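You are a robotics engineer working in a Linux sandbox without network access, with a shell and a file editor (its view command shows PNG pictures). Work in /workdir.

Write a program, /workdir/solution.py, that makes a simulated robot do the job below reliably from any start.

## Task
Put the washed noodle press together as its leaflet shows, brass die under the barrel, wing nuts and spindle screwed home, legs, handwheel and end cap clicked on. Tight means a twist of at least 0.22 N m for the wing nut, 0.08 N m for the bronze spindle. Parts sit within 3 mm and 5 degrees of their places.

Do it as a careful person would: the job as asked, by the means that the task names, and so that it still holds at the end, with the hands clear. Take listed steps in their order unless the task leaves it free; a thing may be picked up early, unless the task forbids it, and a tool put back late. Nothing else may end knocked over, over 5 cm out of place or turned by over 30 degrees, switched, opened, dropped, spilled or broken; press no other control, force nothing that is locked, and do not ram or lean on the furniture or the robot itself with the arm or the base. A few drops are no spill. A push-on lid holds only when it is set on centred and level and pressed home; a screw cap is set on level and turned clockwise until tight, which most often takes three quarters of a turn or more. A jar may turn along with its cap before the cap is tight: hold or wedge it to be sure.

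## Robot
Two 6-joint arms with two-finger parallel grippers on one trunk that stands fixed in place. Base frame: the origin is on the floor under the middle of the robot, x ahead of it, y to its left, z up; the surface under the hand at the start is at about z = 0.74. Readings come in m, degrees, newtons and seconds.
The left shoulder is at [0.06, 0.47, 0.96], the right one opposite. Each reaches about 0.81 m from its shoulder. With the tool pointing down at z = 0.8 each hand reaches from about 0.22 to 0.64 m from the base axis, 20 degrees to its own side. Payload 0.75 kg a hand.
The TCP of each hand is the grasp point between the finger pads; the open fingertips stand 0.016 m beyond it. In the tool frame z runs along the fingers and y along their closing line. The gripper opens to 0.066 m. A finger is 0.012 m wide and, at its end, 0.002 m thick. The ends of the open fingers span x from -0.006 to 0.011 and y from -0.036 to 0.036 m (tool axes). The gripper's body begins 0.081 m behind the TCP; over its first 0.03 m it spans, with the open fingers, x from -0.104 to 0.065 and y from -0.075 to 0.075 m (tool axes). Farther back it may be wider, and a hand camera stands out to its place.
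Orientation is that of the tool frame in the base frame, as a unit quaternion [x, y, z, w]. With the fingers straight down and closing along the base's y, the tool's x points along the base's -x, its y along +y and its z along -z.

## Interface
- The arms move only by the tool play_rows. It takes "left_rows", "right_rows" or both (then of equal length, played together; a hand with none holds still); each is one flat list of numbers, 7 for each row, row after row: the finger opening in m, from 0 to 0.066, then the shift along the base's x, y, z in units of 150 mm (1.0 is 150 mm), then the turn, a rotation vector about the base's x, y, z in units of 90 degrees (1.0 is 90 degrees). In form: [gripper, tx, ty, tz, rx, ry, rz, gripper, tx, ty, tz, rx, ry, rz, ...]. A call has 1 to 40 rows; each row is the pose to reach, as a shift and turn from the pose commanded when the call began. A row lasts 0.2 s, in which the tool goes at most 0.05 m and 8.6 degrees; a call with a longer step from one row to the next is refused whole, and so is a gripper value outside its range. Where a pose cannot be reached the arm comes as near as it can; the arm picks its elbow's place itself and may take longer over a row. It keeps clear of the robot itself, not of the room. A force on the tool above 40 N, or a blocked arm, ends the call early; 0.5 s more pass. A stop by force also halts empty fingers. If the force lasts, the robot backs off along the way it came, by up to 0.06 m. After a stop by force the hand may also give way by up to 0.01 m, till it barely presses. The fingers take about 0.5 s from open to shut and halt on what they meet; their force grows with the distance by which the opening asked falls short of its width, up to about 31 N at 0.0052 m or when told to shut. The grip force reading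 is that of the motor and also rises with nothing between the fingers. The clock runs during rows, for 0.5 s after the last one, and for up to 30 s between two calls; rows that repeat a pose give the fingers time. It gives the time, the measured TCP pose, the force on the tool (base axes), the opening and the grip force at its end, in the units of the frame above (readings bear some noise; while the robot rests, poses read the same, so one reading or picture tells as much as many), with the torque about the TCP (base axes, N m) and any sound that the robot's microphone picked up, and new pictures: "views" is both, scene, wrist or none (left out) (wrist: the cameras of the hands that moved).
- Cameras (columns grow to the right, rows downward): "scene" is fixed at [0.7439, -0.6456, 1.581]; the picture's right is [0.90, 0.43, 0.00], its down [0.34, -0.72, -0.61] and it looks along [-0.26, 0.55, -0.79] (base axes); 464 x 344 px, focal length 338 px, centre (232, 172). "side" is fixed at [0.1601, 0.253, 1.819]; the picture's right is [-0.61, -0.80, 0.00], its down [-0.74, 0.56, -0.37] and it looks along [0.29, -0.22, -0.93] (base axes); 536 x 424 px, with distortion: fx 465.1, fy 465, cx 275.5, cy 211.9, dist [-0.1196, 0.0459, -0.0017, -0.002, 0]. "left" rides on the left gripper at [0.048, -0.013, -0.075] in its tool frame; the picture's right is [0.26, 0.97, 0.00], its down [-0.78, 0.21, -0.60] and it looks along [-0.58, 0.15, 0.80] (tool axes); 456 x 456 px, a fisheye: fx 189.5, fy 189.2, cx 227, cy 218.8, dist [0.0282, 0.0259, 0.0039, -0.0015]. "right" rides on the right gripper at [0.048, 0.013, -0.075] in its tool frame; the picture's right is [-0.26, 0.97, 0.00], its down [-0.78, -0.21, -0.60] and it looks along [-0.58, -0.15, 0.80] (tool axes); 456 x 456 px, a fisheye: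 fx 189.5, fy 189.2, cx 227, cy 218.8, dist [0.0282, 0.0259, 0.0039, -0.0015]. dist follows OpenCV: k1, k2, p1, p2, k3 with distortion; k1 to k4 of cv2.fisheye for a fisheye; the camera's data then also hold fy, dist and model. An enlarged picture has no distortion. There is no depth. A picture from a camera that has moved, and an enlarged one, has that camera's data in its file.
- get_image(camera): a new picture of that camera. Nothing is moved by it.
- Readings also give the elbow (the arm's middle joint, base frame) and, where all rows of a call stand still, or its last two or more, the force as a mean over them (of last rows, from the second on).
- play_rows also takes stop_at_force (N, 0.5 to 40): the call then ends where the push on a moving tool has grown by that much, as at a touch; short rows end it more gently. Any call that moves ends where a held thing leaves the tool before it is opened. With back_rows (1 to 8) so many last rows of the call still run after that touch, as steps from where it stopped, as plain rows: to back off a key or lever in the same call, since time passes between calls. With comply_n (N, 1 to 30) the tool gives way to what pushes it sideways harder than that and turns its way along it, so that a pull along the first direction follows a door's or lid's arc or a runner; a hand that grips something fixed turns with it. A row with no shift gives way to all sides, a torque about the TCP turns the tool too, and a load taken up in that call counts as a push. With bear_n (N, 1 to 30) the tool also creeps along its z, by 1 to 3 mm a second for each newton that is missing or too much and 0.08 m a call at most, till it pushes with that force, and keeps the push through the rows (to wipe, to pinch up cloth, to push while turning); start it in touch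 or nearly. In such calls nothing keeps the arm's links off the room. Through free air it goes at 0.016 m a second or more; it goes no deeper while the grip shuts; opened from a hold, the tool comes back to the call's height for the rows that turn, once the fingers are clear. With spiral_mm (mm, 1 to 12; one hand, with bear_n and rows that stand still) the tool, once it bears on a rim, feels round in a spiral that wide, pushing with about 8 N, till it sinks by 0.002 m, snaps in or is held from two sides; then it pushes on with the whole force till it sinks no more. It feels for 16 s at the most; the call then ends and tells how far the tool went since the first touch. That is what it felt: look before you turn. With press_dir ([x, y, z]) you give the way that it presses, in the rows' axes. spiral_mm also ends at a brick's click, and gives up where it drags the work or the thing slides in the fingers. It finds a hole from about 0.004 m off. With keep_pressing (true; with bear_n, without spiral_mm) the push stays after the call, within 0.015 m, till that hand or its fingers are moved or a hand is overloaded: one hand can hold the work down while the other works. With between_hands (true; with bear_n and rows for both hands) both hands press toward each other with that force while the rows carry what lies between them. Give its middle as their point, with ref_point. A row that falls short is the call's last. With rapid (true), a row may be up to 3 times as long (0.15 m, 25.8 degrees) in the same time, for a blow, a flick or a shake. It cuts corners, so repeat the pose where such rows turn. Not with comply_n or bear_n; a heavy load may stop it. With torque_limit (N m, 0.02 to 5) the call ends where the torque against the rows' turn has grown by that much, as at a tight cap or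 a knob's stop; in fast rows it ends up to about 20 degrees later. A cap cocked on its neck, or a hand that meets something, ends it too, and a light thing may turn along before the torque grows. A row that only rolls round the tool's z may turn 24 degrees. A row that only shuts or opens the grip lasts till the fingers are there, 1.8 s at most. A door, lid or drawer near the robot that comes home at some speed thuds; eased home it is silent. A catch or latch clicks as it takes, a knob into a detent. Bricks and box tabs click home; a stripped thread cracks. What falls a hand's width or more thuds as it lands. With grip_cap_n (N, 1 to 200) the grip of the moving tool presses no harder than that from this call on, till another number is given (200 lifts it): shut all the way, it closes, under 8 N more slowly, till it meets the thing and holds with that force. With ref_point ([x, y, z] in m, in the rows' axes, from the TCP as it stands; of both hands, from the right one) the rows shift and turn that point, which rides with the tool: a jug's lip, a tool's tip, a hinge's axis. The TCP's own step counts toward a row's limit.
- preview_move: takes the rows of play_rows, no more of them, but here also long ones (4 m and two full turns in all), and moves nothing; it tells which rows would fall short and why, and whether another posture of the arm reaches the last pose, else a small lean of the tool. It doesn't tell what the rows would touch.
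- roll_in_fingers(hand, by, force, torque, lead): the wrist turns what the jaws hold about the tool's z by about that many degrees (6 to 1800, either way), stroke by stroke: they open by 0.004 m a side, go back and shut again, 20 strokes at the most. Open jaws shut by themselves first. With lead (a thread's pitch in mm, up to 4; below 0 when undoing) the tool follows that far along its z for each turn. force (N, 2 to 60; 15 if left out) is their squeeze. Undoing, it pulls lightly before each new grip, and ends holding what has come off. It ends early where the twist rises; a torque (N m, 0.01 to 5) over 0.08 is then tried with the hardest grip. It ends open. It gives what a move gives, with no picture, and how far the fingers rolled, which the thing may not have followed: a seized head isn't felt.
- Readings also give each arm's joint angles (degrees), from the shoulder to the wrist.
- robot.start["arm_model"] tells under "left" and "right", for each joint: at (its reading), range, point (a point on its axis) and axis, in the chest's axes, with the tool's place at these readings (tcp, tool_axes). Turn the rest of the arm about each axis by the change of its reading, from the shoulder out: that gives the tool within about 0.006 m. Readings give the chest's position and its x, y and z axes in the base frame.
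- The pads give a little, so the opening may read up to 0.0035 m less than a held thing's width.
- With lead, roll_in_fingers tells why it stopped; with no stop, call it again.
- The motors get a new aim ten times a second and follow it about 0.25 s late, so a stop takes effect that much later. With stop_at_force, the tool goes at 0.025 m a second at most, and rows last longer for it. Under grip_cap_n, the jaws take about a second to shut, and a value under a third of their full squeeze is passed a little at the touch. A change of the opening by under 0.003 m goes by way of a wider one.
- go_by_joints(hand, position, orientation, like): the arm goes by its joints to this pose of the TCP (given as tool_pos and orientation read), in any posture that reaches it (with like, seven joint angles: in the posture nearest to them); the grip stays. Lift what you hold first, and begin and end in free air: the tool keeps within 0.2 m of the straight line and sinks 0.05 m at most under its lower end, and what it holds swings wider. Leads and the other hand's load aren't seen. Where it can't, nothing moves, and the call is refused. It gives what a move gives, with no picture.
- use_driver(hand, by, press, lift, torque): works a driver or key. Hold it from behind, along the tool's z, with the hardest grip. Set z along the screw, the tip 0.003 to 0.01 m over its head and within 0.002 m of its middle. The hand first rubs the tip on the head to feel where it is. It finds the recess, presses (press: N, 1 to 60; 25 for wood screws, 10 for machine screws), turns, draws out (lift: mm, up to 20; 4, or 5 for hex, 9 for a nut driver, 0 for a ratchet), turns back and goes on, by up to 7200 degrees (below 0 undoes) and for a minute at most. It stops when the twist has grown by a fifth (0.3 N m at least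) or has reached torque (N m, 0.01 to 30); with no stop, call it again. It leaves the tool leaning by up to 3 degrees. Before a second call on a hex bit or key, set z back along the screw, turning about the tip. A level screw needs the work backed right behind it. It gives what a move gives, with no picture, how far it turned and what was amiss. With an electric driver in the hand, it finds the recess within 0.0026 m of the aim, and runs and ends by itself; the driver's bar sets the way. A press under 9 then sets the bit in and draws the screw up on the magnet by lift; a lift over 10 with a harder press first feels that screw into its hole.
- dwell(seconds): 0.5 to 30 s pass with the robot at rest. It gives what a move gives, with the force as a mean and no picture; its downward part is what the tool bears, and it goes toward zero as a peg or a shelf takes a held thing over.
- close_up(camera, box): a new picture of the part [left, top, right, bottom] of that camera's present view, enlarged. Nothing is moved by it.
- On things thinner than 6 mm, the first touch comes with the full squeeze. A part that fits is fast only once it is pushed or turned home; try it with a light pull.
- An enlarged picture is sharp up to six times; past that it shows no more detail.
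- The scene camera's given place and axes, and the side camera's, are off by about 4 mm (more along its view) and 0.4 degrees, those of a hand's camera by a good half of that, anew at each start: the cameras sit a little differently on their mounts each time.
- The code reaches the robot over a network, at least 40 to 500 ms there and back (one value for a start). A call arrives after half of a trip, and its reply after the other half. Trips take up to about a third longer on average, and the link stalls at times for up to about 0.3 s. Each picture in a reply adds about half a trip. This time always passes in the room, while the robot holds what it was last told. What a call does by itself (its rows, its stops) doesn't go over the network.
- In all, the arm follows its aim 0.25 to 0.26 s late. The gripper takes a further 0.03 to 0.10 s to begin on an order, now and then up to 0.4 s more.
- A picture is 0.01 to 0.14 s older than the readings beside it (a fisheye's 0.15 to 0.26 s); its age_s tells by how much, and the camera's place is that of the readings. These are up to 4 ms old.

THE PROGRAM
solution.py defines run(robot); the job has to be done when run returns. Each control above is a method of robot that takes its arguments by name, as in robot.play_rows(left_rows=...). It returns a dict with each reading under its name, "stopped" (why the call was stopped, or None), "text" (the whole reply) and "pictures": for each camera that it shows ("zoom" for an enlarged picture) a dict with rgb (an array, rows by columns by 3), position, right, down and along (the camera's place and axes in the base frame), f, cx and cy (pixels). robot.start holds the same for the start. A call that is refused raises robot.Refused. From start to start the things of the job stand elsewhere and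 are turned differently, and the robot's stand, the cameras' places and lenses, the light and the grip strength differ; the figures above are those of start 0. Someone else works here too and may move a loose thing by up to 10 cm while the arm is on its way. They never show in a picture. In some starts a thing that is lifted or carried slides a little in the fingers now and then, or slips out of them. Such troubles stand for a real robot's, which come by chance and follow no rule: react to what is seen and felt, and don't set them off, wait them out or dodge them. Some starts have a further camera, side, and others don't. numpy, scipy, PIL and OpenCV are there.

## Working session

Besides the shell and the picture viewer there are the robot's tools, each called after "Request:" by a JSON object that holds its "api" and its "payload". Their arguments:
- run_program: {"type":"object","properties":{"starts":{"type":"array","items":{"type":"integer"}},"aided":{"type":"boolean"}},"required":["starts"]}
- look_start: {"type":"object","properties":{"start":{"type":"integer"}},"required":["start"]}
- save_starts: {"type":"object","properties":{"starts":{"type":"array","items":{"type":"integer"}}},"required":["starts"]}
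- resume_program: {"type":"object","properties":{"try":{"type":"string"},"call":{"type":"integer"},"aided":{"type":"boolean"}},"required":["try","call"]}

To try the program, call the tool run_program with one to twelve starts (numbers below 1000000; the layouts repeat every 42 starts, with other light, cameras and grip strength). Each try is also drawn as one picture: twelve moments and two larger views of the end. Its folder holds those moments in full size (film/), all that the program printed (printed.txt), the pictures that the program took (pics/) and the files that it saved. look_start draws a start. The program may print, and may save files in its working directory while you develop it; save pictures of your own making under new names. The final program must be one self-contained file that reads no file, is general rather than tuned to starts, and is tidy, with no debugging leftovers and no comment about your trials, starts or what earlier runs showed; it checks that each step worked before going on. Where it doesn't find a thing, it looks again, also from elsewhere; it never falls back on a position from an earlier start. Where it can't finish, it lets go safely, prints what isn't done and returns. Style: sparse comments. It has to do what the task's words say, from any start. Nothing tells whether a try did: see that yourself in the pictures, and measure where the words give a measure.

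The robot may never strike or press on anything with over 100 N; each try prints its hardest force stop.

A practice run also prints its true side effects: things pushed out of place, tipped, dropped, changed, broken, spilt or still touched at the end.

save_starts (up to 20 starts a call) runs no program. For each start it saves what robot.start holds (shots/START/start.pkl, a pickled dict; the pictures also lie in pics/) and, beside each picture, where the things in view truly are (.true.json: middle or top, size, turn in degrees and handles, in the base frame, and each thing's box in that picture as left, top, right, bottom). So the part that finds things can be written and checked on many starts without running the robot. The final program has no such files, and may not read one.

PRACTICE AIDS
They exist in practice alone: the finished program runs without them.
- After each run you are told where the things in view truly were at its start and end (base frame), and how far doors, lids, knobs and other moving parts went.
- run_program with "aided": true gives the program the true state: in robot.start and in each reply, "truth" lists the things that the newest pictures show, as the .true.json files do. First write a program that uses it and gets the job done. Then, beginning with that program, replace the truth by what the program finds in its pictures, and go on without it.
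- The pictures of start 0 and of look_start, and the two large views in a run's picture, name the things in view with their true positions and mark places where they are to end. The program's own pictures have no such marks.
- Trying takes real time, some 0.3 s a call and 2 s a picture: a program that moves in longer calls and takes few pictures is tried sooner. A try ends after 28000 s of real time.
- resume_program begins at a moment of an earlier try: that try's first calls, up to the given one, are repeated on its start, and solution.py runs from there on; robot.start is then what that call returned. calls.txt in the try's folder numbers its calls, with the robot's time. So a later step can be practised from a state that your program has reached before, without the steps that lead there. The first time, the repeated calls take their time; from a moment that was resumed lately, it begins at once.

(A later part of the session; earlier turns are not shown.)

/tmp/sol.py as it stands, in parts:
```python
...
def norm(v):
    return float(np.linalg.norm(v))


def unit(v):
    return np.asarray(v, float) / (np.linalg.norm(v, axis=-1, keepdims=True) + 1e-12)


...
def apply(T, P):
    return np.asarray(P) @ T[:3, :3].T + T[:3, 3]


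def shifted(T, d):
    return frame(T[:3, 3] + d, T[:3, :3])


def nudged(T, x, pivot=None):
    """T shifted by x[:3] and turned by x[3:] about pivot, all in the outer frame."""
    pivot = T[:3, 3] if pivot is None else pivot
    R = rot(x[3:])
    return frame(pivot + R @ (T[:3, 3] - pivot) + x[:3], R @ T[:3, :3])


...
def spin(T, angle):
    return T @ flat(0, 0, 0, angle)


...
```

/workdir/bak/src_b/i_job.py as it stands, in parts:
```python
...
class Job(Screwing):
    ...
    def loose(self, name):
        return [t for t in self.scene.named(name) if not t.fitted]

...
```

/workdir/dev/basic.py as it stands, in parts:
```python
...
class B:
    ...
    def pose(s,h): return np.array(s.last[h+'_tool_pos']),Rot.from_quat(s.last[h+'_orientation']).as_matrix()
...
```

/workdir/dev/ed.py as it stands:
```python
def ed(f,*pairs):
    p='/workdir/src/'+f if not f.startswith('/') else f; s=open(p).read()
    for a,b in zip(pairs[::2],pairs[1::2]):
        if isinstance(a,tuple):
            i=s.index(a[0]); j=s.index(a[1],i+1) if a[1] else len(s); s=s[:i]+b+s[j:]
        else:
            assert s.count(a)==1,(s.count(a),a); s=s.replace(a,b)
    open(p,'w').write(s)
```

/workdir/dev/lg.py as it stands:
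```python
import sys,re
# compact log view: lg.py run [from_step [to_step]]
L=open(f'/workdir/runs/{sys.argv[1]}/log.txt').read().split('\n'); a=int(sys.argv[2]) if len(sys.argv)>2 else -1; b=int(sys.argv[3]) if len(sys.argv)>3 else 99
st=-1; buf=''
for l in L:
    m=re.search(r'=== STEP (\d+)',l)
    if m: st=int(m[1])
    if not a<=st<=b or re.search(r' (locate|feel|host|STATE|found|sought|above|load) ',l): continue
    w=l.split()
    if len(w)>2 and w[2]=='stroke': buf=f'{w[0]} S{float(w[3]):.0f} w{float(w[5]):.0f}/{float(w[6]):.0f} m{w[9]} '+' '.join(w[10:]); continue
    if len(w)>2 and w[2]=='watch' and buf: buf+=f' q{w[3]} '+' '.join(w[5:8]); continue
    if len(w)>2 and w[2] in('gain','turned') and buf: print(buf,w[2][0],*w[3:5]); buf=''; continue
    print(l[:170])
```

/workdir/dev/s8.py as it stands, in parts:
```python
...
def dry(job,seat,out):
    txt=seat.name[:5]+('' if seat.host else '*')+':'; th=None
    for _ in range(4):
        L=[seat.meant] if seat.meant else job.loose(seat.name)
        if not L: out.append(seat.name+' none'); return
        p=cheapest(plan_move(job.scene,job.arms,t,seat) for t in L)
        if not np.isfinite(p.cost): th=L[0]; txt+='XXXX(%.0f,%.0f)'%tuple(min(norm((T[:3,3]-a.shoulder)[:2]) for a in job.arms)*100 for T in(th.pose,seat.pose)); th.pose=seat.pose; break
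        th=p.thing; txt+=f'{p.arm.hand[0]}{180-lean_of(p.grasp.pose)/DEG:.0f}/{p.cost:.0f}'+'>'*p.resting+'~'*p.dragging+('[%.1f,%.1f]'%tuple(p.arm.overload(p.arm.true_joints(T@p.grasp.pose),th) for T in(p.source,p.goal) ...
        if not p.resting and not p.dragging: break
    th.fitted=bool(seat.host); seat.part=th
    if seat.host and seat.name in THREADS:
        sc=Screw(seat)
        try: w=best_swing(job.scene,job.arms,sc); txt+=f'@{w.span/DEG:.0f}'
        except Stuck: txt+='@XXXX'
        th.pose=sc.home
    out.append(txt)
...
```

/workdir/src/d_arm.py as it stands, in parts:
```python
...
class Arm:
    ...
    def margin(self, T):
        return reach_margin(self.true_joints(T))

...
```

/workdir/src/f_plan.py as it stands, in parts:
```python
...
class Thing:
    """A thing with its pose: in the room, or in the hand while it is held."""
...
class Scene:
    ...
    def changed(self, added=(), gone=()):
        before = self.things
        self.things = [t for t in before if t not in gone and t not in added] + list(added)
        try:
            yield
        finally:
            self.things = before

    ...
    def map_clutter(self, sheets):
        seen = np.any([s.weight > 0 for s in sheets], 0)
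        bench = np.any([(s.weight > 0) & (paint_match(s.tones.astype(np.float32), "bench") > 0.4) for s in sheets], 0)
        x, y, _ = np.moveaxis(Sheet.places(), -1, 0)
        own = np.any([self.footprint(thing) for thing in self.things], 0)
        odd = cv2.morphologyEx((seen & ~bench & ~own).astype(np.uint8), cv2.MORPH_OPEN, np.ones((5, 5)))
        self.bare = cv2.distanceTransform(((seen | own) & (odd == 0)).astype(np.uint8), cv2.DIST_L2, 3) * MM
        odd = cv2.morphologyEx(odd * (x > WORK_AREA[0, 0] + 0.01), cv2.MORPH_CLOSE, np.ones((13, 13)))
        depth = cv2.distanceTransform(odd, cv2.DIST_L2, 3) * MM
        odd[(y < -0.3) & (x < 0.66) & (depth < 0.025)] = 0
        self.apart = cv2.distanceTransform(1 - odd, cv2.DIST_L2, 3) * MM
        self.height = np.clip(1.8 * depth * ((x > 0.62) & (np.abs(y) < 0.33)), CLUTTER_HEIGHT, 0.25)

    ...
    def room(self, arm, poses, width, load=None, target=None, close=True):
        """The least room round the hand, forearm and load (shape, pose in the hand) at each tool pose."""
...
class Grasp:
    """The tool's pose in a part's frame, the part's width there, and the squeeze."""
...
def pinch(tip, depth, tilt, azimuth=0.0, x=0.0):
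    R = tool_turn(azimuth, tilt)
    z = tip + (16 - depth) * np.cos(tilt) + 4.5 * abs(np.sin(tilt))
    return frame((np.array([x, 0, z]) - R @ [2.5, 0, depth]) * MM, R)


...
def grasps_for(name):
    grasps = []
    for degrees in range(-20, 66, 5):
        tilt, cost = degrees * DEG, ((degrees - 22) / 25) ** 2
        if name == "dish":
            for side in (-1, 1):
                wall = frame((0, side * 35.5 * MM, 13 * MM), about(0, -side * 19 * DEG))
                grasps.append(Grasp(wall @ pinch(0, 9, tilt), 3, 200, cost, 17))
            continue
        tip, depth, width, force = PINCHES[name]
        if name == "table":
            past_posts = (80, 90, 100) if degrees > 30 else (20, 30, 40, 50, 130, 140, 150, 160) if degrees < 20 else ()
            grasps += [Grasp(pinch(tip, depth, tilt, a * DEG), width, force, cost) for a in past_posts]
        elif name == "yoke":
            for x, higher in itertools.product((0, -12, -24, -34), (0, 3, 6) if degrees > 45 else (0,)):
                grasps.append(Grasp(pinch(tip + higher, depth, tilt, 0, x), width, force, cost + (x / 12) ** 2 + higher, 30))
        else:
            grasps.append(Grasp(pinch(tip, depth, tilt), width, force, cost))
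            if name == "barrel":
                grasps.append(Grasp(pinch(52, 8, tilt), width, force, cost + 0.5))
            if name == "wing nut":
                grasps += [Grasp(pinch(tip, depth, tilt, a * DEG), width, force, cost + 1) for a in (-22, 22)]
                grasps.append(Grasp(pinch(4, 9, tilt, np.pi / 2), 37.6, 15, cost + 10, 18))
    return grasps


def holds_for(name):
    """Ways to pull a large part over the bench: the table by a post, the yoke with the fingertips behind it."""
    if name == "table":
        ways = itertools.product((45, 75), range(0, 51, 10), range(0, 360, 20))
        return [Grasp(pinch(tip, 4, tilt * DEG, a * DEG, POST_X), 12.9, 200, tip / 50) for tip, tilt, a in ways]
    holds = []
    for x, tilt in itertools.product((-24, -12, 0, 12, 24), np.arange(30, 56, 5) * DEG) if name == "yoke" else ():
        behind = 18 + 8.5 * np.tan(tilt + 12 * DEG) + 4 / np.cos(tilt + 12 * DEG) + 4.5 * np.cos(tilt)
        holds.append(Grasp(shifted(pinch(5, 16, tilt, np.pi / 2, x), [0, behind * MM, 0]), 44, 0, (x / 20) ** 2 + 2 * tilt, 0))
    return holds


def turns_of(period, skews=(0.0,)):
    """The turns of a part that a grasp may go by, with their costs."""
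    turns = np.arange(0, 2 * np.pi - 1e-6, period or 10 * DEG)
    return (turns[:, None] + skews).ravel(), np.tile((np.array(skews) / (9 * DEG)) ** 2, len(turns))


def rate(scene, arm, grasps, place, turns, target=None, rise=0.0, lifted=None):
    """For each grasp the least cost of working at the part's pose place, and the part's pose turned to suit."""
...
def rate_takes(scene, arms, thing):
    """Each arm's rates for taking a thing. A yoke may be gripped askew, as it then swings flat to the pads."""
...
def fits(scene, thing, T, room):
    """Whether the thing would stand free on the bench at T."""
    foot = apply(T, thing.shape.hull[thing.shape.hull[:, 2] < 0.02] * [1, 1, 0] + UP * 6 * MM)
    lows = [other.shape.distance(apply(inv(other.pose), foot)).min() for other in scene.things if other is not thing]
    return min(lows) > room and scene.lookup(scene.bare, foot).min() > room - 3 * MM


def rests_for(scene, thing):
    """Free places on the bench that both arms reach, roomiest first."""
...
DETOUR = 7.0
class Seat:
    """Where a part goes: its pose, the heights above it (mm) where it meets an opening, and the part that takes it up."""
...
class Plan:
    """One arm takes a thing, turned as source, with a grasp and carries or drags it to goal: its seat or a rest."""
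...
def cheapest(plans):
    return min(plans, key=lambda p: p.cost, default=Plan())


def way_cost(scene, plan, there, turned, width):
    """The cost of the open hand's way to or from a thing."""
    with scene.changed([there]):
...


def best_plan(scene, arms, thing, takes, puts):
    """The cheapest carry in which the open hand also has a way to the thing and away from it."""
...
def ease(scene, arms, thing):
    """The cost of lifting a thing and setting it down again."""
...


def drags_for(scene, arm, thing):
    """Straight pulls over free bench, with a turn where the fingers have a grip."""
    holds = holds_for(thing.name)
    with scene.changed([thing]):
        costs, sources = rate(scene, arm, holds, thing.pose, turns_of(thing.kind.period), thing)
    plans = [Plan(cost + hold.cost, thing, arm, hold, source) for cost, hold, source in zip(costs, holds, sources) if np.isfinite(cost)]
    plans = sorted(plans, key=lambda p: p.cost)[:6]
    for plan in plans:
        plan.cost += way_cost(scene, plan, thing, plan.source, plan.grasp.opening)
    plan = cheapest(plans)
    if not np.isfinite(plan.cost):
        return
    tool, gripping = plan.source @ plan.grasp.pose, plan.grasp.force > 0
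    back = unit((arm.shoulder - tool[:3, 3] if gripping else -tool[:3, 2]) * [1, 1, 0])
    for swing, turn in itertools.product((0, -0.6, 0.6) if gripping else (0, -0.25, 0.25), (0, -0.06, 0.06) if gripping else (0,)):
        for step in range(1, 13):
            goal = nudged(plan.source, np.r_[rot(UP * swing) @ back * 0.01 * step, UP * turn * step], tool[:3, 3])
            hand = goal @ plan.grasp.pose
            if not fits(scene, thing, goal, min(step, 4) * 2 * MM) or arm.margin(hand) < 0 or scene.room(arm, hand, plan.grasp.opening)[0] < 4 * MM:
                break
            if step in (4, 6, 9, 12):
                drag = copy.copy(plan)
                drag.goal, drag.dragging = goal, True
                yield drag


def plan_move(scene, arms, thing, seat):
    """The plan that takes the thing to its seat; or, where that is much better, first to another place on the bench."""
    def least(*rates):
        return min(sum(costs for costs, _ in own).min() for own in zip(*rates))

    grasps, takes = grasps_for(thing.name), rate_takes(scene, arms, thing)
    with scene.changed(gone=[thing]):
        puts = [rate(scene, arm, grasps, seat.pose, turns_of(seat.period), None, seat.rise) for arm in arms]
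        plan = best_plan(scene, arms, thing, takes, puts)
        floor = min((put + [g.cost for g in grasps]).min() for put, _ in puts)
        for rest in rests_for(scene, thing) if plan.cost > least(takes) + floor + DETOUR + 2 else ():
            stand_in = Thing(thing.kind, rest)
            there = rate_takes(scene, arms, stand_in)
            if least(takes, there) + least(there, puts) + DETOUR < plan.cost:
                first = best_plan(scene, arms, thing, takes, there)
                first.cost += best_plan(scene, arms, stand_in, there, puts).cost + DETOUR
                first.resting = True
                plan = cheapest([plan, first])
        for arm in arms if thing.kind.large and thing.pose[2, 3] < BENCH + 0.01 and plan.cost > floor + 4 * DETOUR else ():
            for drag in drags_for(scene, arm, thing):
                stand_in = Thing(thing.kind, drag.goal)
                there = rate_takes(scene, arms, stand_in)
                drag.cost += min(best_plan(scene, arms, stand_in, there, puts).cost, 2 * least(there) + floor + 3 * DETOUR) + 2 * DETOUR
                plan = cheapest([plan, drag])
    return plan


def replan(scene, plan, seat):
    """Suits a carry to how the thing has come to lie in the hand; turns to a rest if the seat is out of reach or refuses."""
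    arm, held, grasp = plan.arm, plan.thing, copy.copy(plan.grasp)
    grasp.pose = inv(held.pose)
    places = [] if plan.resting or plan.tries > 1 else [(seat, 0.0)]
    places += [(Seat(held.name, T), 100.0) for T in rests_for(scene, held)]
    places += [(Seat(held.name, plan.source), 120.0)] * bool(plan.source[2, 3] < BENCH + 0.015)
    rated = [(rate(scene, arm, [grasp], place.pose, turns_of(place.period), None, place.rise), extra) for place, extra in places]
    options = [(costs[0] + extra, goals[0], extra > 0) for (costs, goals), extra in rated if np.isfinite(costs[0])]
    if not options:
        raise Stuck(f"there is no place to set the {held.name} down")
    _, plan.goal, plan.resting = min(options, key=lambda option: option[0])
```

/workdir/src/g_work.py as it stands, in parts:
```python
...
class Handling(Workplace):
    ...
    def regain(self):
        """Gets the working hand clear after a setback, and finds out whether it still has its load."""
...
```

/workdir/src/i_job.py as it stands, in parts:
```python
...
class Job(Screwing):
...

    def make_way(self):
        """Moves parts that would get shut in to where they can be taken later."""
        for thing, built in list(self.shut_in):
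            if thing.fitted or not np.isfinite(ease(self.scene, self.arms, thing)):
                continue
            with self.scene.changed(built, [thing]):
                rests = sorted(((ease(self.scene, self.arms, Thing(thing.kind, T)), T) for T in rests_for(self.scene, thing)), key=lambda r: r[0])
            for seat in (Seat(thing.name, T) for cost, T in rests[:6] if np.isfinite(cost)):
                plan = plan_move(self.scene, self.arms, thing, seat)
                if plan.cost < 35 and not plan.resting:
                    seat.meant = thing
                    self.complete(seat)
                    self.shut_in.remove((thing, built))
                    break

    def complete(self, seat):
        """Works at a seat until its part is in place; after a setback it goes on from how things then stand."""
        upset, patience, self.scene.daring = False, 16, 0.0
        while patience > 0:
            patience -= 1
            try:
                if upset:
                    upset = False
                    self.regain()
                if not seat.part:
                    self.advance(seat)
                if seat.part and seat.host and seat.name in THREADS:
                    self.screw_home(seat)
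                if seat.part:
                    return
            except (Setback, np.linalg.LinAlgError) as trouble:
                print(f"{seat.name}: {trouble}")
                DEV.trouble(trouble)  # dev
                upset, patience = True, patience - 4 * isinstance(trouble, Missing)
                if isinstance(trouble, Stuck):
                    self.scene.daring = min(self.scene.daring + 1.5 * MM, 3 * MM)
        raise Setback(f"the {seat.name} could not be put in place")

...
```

```bash
cd /workdir; python3 dev/lg.py 028_start18 5 5 | cut -c1-140 | head -24; grep "found table" runs/028_start18/log.txt; for s in 0 5 15 17 18; do grep -A12 "PLAN yoke" runs/028_start$s/log.txt | grep -E "PLAN|feel" | cut -c1-120; done
```

```text
207 317s === STEP 5 table
207 317s PLAN table left 31.87 drag tilt 10.00 [0.661 0.327] [0.604 0.306]
210 326s sight table 0.74 260 [-5.7 0.6 -1.5 -0.0 -0.0 1.4]
213 332s sight table 0.77 249 [-0.2 -0.3 0.0 0.1 -0.0 0.0]
214 333s at grasp [0.4 -0.0 0.4 -0.1 -0.1 -0.1]
215 334s width 12.70 22.00
223 348s searched table 0.94 [0.600 0.312] 3.00
223 348s PLAN table left 17.68 seat tilt 40.00 [0.600 0.312] [0.484 0.033]
226 359s sight table 0.74 248 [-0.1 1.5 -0.9 0.3 0.2 -0.2]
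229 363s sight table 0.64 258 [-0.1 0.2 0.2 0.1 -0.0 -0.1]
230 364s at grasp [1.0 -0.6 1.7 -0.0 0.0 0.0]
231 365s at grasp [0.6 -0.1 0.5 0.0 0.1 0.1]
232 366s width 50.80 22.30
239 378s hover [-0.7 -0.2 -27.1 -0.6 0.5 -0.4]
243 381s hover [-1.1 -0.1 -20.7 -0.1 0.2 -0.3]
246 386s lowered 5.00 [-0.2 -1.6 9.0 -0.5 -0.3 0.1]
247 387s seek 1.20 [-1.0 0.2 -4.2 0.4 0.6 -0.1] [12.4, -9.1, -10.9]
248 389s lowered -1.50 [0.6 -0.3 0.8 -0.0 0.2 -0.0]
249 390s pressed 6 [2.1, -1.0, 3.2]
250 392s inside 0.75 False
253 393s seen at [-0.1 0.5 -0.6 1.0 -0.3 -0.1]
258 398s inspect table 0.72 218 [0.9 1.0 0.2 -0.1 -0.1 -0.4]
14 13s found table 0.80 [0.661 0.327] 175.50
656 1143s PLAN yoke right 20.54 seat tilt 50.00 [0.615 -0.211] [0.533 0.013]
667 1166s feel 0.75 139 [-1.9 -0.1 2.6 0.3 0.2 0.2]
672 1179s feel 0.78 99 [0.0 0.2 0.2 -0.2 -0.0 0.1]
676 1183s feel 0.80 99 [0.0 0.0 -0.0 0.0 0.0 -0.0]
444 713s PLAN yoke right 43.12 rest tilt 35.00 [0.618 -0.168] [0.350 -0.080]
457 773s feel 0.66 174 [-3.3 -0.4 1.8 0.6 0.1 2.1]
461 780s feel 0.67 130 [-0.0 -0.0 -0.0 0.1 -0.1 -0.1]
465 783s feel 0.65 169 [0.2 0.0 0.0 -0.1 0.2 0.1]
471 793s PLAN yoke left 6.61 seat tilt 30.00 [0.350 -0.080] [0.536 0.075]
485 828s feel 0.60 159 [-0.2 0.3 0.6 -0.1 0.3 -0.3]
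489 835s feel 0.72 162 [-0.1 0.1 0.1 -0.2 -0.2 0.1]
493 839s feel 0.72 162 [-0.0 -0.0 -0.0 -0.0 -0.0 0.0]
406 616s PLAN yoke right 26.50 seat tilt 55.00 [0.611 -0.133] [0.498 0.110]
417 646s feel 0.76 109 [-0.6 0.2 1.8 -1.4 0.5 -1.0]
421 654s feel 0.77 70 [-0.2 0.3 0.6 -0.4 0.0 -0.1]
425 657s feel 0.73 71 [-0.2 0.1 -0.1 -0.0 -0.2 0.0]
493 831s PLAN yoke right 18.67 seat tilt 50.00 [0.651 -0.318] [0.522 -0.008]
504 852s feel 0.61 146 [-0.6 0.1 1.5 -0.2 0.4 1.0]
509 864s feel 0.64 146 [0.3 -0.2 -0.2 0.2 0.1 0.3]
513 867s feel 0.65 146 [-0.0 -0.0 -0.0 -0.0 -0.0 0.0]
484 740s PLAN yoke right 16.57 seat tilt 50.00 [0.573 -0.204] [0.484 0.033]
496 772s feel 0.74 149 [0.1 0.2 -0.0 -0.3 -0.1 0.1]
501 784s feel 0.75 95 [0.7 0.3 3.8 -0.5 1.0 -0.0]
505 787s feel 0.77 96 [0.2 -0.0 0.2 -0.0 0.2 -0.0]
```

```bash
cd /workdir; cat dev/s7.py; PYTHONPATH=dev python3 - <<'E'
from ed import ed
ed('f_plan.py',
 '''        self.bare = cv2.distanceTransform(((seen | own) & (odd == 0)).astype(np.uint8), cv2.DIST_L2, 3) * MM''',
 '''        known = cv2.morphologyEx((seen | own).astype(np.uint8), cv2.MORPH_CLOSE, np.ones((41, 41)))
        self.bare = cv2.distanceTransform(known * (1 - odd), cv2.DIST_L2, 3) * MM''',
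 'itertools.product((0, -12, -24, -34), (0, 3, 6)','itertools.product((0, -12, -24, -34, -46, -58), (0, 3, 6)',
 ('def holds_for(name):','def turns_of('),'''def holds_for(name):
    """Ways to pull a large part over the bench: where along it the hand is, how far it may turn the part, and the grasps."""
    if name == "table":
        ways = itertools.product((45, 75), range(0, 51, 10), range(0, 360, 20))
        by_post = [Grasp(pinch(tip, 4, tilt * DEG, a * DEG, POST_X), 12.9, 200, 5 + tip / 50) for tip, tilt, a in ways]
        return [(0.0, 6 * DEG, grasps_for(name)), (POST_X * MM, 0.0, by_post)]
    rakes = []
    for x, tilt in itertools.product((-24, -12, 0, 12, 24), np.arange(30, 56, 5) * DEG):
        behind = 18 + 8.5 * np.tan(tilt + 12 * DEG) + 4 / np.cos(tilt + 12 * DEG) + 4.5 * np.cos(tilt)
        rakes.append(Grasp(shifted(pinch(5, 16, tilt, np.pi / 2, x), [0, behind * MM, 0]), 44, 0, (x / 20) ** 2 + 2 * tilt, 0))
    return [(0.0, 0.0, rakes)]


''',
 ('def drags_for(','def plan_move('),'''def drags_for(scene, arm, thing):
    """Straight pulls over free bench, each with the cheapest hold that has reach and room all the way."""
    for (x, most_turn, holds), source in itertools.product(holds_for(thing.name), (thing.pose, spin(thing.pose, np.pi))):
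        with scene.changed([thing]):
            costs = rate(scene, arm, holds, source, turns_of(2 * np.pi), thing)[0] + [hold.cost for hold in holds]
        plans = [Plan(costs[k], thing, arm, holds[k], source) for k in np.argsort(costs)[:8] if np.isfinite(costs[k])]
        for plan in plans:
            plan.cost += way_cost(scene, plan, thing, source, plan.grasp.opening)
        plans = sorted((p for p in plans if np.isfinite(p.cost)), key=lambda p: p.cost)[:4]
        pivot, gripping = apply(source, [x, 0, 0]), holds[0].force > 0
        back = unit((arm.shoulder - pivot) * [1, 1, 0]) if gripping else -source[:3, 1]
        for swing, turn in itertools.product(np.linspace(-1, 1, 5) * (0.7 if gripping else 0.3), np.unique(np.linspace(-1, 1, 5) * most_turn)):
            left = plans
            for step in range(1, 19 if plans else 0):
                goal = nudged(source, np.r_[rot(UP * swing) @ back * 0.01 * step, UP * turn * step], pivot)
                if not fits(scene, thing, goal, min(step, 4) * 2 * MM):
                    break
                left = list(itertools.dropwhile(lambda p: not passable(scene, p, goal), left))
                if not left:
                    break
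                if step in (4, 7, 10, 14, 18):
                    drag = copy.copy(left[0])
                    drag.goal, drag.dragging, drag.cost = goal, True, drag.cost + 0.1 * step + abs(turn) * step
                    yield drag


def passable(scene, plan, T):
    tool = T @ plan.grasp.pose
    return plan.arm.margin(tool) + scene.daring > 0 and scene.room(plan.arm, tool, plan.grasp.opening)[0] > 4 * MM


''',
 ('''        for arm in arms if thing.kind.large and''','def replan('),'''        if thing.kind.large and thing.pose[2, 3] < BENCH + 0.01 and plan.cost > floor + 3 * DETOUR:
            for drag in sorted((drag for arm in arms for drag in drags_for(scene, arm, thing)), key=lambda drag: drag.cost):
                drag.cost += DETOUR
                if drag.cost + floor > plan.cost:
                    break
                stand_in = Thing(thing.kind, drag.goal)
                there = rate_takes(scene, arms, stand_in)
                later = min(2 * least(there) + floor + 4 * DETOUR, 100 * (1 + norm(drag.goal[:3, 3] - drag.arm.shoulder)) + floor)
                if drag.cost + least(there, puts) < plan.cost:
                    later = min(later, best_plan(scene, arms, stand_in, there, puts).cost)
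                drag.cost += later
                plan = cheapest([plan, drag])
    return plan


''')
E
```

```text
from s3 import truth_bodies
from lib import *
class FR:
    Refused=KeyError
def fake(s):
    D=pickle.load(open(f'/workdir/runs/012_start{s}/survey.pkl','rb')); r=FR(); r.start=D['start']; job=Job(r)
    groups={c:[View(p) for p in ps[1:]] for c,ps in D['fixed'].items()}
    q={a.hand:a.joints(frame([.2,sg*.66,1.06],tool_turn(sg*.93,0))) for a,sg in zip(job.arms,(1,-1))}
    for vs in groups.values():
        for v in vs: v.blockers=[b for a in job.arms for b in arm_bodies(a.shoulder,q[a.hand])]
    assert job.find_base(groups); miss=job.find_all(list(groups.values()),.64)
    print(s,'missing',miss,{h:round(np.arctan2(*(T[:2,3]-SH[h][:2])[::-1])/DEG) for h,T in job.parks.items()},end=' ')
    for w in D['wrist']:
        job.link.last.update(w['last']); arm=job.arms[w['h']=='right']; tool=arm.true_of(arm.read); v=View(w['pics'][0]); v.pose=tool@arm.mount; v.blockers=hand_bodies(tool,arm.width,.0015)
        T=job.locate(arm,[v],tool,job.scene.things); print('X' if T is None else f'{norm(gap(tool,T)[:3])/MM:.0f}/{norm(gap(tool,T)[3:])/DEG:.1f}',end=' ')
    print(); job.link.robot=r; save_state(job,f'f{s}')
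if __name__=='__main__':
    os.makedirs('/workdir/dev/fake',exist_ok=True); os.chdir('/workdir/dev/fake')
    for s in sys.argv[1].split(','): fake(int(s))
```

```bash
cd /workdir; PYTHONPATH=dev python3 - <<'E'
from ed import ed
ed('i_job.py',
 ('    def make_way(self):','    def complete('),'''    def move_aside(self, thing, rests):
        """Moves a part to the first of these places on the bench that it gets to in one go; tells whether it did."""
        for seat in (Seat(thing.name, T) for T in rests):
            plan = plan_move(self.scene, self.arms, thing, seat)
            if plan.cost < 35 and not plan.resting:
                seat.meant = thing
                self.complete(seat)
                return True
        return False

    def make_way(self):
        """Moves parts that would get shut in to where they can be taken later."""
        for thing, built in list(self.shut_in):
            if thing.fitted or not np.isfinite(ease(self.scene, self.arms, thing)):
                continue
            with self.scene.changed(built, [thing]):
                rests = sorted(((ease(self.scene, self.arms, Thing(thing.kind, T)), T) for T in rests_for(self.scene, thing)), key=lambda r: r[0])
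            if self.move_aside(thing, [T for cost, T in rests[:6] if np.isfinite(cost)]):
                self.shut_in.remove((thing, built))

    def unblock(self, seat):
        """Moves aside a loose part that keeps the hands from a seat or from its part; tells whether it did."""
        def works(gone, added=()):
            with self.scene.changed(added, gone):
                return np.isfinite(plan_move(self.scene, self.arms, thing, seat).cost)

        def apart(other):
            return min(norm((other.pose - T)[:2, 3]) for T in (thing.pose, seat.pose))

        for thing in self.loose(seat.name):
            bars = [t for t in self.scene.things if t.name in PINCHES and not t.fitted and t is not thing and apart(t) < 0.24]
            if not bars or not works(bars):
                continue
            for other in sorted(bars, key=apart, reverse=True):
                if len(bars) > 1 and works([t for t in bars if t is not other]):
                    bars.remove(other)
            for other in bars:
                with self.scene.changed(gone=[other]):
                    rests = [Thing(other.kind, T) for T in rests_for(self.scene, other)]
                rests = (t.pose for t in sorted(rests, key=apart, reverse=True) if works(bars, [t]))
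                if self.move_aside(other, rests):
                    return True
        return False

''',
 '''        upset, patience, self.scene.daring = False, 16, 0.0
''','''        upset, stuck, patience, self.scene.daring = False, 0, 16, 0.0
''',
 '''                    self.regain()
                if not seat.part:''','''                    self.regain()
                    if stuck == 2 and seat.host and not (self.carry or self.lost or seat.part):
                        stuck = 0 if self.unblock(seat) else 3
                if not seat.part:''',
 '''                    self.scene.daring = min(''','''                    stuck += 1
                    self.scene.daring = min(''')
ed('/workdir/dev/s8.py',"        if not np.isfinite(p.cost): th=L[0];","        if not np.isfinite(p.cost) and seat.host and job.unblock(seat): continue\n        if not np.isfinite(p.cost): th=L[0];","for _ in range(4):","for _ in range(6):")
E
cd dev; export OMP_NUM_THREADS=1; (python3 s7.py 0,1,2,3,4,5,6,7,8,9 > /tmp/a.txt 2>&1 &  python3 s7.py 10,11,12,13,14,15,16,17,18,19 > /tmp/b.txt 2>&1; wait); cat /tmp/a.txt /tmp/b.txt | cut -c1-150
(timeout 400 python3 s8.py 8,9,4 > /tmp/a.txt 2>&1 &  timeout 400 python3 s8.py 10,14,18 > /tmp/b.txt 2>&1; wait); cat /tmp/a.txt /tmp/b.txt
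```

```text
0 missing [] {'left': 10, 'right': 20} 10/6.6 5/0.5 2/0.1 2/0.3 1/0.4 8/4.1 5/0.6 3/0.4 1/0.4 1/0.2 
1 missing [] {'left': 55, 'right': 20} 2/1.5 2/0.3 2/0.1 1/0.2 1/0.2 4/3.5 3/0.3 4/0.3 1/0.1 1/0.2 
2 missing [] {'left': 55, 'right': 20} 5/4.6 4/0.4 2/0.5 3/0.3 1/0.3 4/2.3 2/0.4 2/0.3 1/0.2 1/0.1 
3 missing [] {'left': -20, 'right': 20} 10/1.0 6/0.4 6/0.5 3/0.2 2/0.3 9/3.9 3/0.3 5/0.2 0/0.2 1/0.1 
Traceback (most recent call last):
  File "/workdir/dev/s7.py", line 19, in <module>
    for s in sys.argv[1].split(','): fake(int(s))
                                     ~~~~^^^^^^^^
  File "/workdir/dev/s7.py", line 6, in fake
    D=pickle.load(open(f'/workdir/runs/012_start{s}/survey.pkl','rb')); r=FR(); r.start=D['start']; job=Job(r)
                  ~~~~^^^^^^^^^^^^^^^^^^^^^^^^^^^^^^^^^^^^^^^^^^^^^^^
FileNotFoundError: [Errno 2] No such file or directory: '/workdir/runs/012_start4/survey.pkl'
Traceback (most recent call last):
  File "/workdir/dev/s7.py", line 19, in <module>
    for s in sys.argv[1].split(','): fake(int(s))
                                     ~~~~^^^^^^^^
  File "/workdir/dev/s7.py", line 6, in fake
    D=pickle.load(open(f'/workdir/runs/012_start{s}/survey.pkl','rb')); r=FR(); r.start=D['start']; job=Job(r)
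                  ~~~~^^^^^^^^^^^^^^^^^^^^^^^^^^^^^^^^^^^^^^^^^^^^^^^
FileNotFoundError: [Errno 2] No such file or directory: '/workdir/runs/012_start10/survey.pkl'
8 (6+48s) [] table:l0/25~[0.4,-1.3]l50/11[-2.2,0.7] seal:l40/20 yoke:XXXX(71,63) wing :r30/29>l35/11@93
9 (5+49s) [] table:l40/88~[0.6,-0.0]l5/62~[1.2,0.3]XXXX(55,63)
4 (7+25s) [] table:l0/27~[0.7,-0.9]l50/13[-2.2,1.2]
10 (7+60s) [] table:l30/187~[1.3,0.0]l20/184~[0.4,-0.4]l10/28~[0.1,-3.0]l50/11[-1.4,2.0] yoke:r45/25
14 (5+71s) [] table:l10/98~[1.7,0.9]l5/39~[1.1,-0.2]l60/23[-1.1,2.7] seal:r55/33 brass:l55/21 yoke:r55/46 wing :r10/29>l50/10@75 wing :r50/25@96
18 (7+38s) [] table:l10/178~[0.2,-1.1]XXXX(56,61)
```

```bash
cd /workdir; ls; ls runs | tr '\n' ' '; echo; wc -l src/*.py; ls dev; cat dev/s7.py; cat dev/s8.py
```

```text
bak
dev
pics
runs
shots
solution.py
src
start0
002_start0 003_start0 004_start0 005_start0 006_start0 006_start1 006_start2 006_start3 007_start0 008_start0 008_start10 008_start4 009_start0 009_start4 010_start4 011_start4 012_start0 012_start1 012_start12 012_start14 012_start15 012_start17 012_start18 012_start2 012_start3 012_start5 012_start7 012_start9 013_start0 013_start15 013_start5 014_start0 014_start15 014_start17 014_start18 014_start7 015_start0 015_start15 015_start17 015_start18 015_start3 016_start15 017_start15 018_start15 019_start15 020_start15 021_start15 022_start15 023_start15 024_start15 025_start15 026_start15 027_start10 027_start11 027_start13 027_start16 027_start19 027_start4 027_start6 027_start8 027_start9 028_start0 028_start13 028_start15 028_start17 028_start18 028_start2 028_start5 028_start7 029_start13 030_start13 031_start13 032_start13 
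   251 src/a_geom.py
   189 src/b_parts.py
   231 src/c_vision.py
   329 src/d_arm.py
   229 src/e_search.py
   454 src/f_plan.py
   625 src/g_work.py
   192 src/h_screw.py
   171 src/i_job.py
  2671 total
__pycache__
basic.py
build.py
calres.pkl
cam.py
ed.py
fake
fitdims.py
lg.py
lib.py
mont.py
rect.py
s1.py
s10.py
s11.py
s12.py
s13.py
s14.py
s15.py
s16.py
s17.py
s2.py
s3.py
s4.py
s5.py
s6.py
s7.py
s8.py
s9.py
stub.py
t1.py
t10.py
t11.py
t12.py
t2.py
t3.py
t4.py
t5.py
t6.py
t7.py
t8.py
t9.py
top.py
x1.py
from s3 import truth_bodies
from lib import *
class FR:
    Refused=KeyError
def fake(s):
    D=pickle.load(open(f'/workdir/runs/012_start{s}/survey.pkl','rb')); r=FR(); r.start=D['start']; job=Job(r)
    groups={c:[View(p) for p in ps[1:]] for c,ps in D['fixed'].items()}
    q={a.hand:a.joints(frame([.2,sg*.66,1.06],tool_turn(sg*.93,0))) for a,sg in zip(job.arms,(1,-1))}
    for vs in groups.values():
        for v in vs: v.blockers=[b for a in job.arms for b in arm_bodies(a.shoulder,q[a.hand])]
    assert job.find_base(groups); miss=job.find_all(list(groups.values()),.64)
    print(s,'missing',miss,{h:round(np.arctan2(*(T[:2,3]-SH[h][:2])[::-1])/DEG) for h,T in job.parks.items()},end=' ')
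    for w in D['wrist']:
        job.link.last.update(w['last']); arm=job.arms[w['h']=='right']; tool=arm.true_of(arm.read); v=View(w['pics'][0]); v.pose=tool@arm.mount; v.blockers=hand_bodies(tool,arm.width,.0015)
        T=job.locate(arm,[v],tool,job.scene.things); print('X' if T is None else f'{norm(gap(tool,T)[:3])/MM:.0f}/{norm(gap(tool,T)[3:])/DEG:.1f}',end=' ')
    print(); job.link.robot=r; save_state(job,f'f{s}')
if __name__=='__main__':
    os.makedirs('/workdir/dev/fake',exist_ok=True); os.chdir('/workdir/dev/fake')
    for s in sys.argv[1].split(','): fake(int(s))
from lib import *
os.chdir('/workdir/dev/fake')
def dry(job,seat,out):
    txt=seat.name[:5]+('' if seat.host else '*')+':'; th=None
    for _ in range(6):
        L=[seat.meant] if seat.meant else job.loose(seat.name)
        if not L: out.append(seat.name+' none'); return
        p=cheapest(plan_move(job.scene,job.arms,t,seat) for t in L)
        if not np.isfinite(p.cost) and seat.host and job.unblock(seat): continue
        if not np.isfinite(p.cost): th=L[0]; txt+='XXXX(%.0f,%.0f)'%tuple(min(norm((T[:3,3]-a.shoulder)[:2]) for a in job.arms)*100 for T in(th.pose,seat.pose)); th.pose=seat.pose; break
        th=p.thing; txt+=f'{p.arm.hand[0]}{180-lean_of(p.grasp.pose)/DEG:.0f}/{p.cost:.0f}'+'>'*p.resting+'~'*p.dragging+('[%.1f,%.1f]'%tuple(p.arm.overload(p.arm.true_joints(T@p.grasp.pose),th) for T in(p.source,p.goal)) if th.name=='table' else ''); th.pose=p.goal
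        if not p.resting and not p.dragging: break
    th.fitted=bool(seat.host); seat.part=th
    if seat.host and seat.name in THREADS:
        sc=Screw(seat)
        try: w=best_swing(job.scene,job.arms,sc); txt+=f'@{w.span/DEG:.0f}'
        except Stuck: txt+='@XXXX'
        th.pose=sc.home
    out.append(txt)
if __name__=='__main__':
  for s in sys.argv[1].split(','):
    job=load_state(f'state_f{s}.pkl')[0]; out=[]; t0=time.time()
    job.todo=job.seats(); job.look_ahead(); t1=time.time()-t0; job.complete=lambda seat:dry(job,seat,out); DEV.step=lambda j:0
    job.work()
    print(s,f'({t1:.0f}+{time.time()-t0:.0f}s)',[t.name for t,_ in job.shut_in],' '.join(o for o in out if 'XX' in o or 'table' in o or '*' in o or '~' in o or int(re.findall(r'/(\d+)',o+'/99')[0])>=int(os.environ.get('C',20))),flush=True)
```

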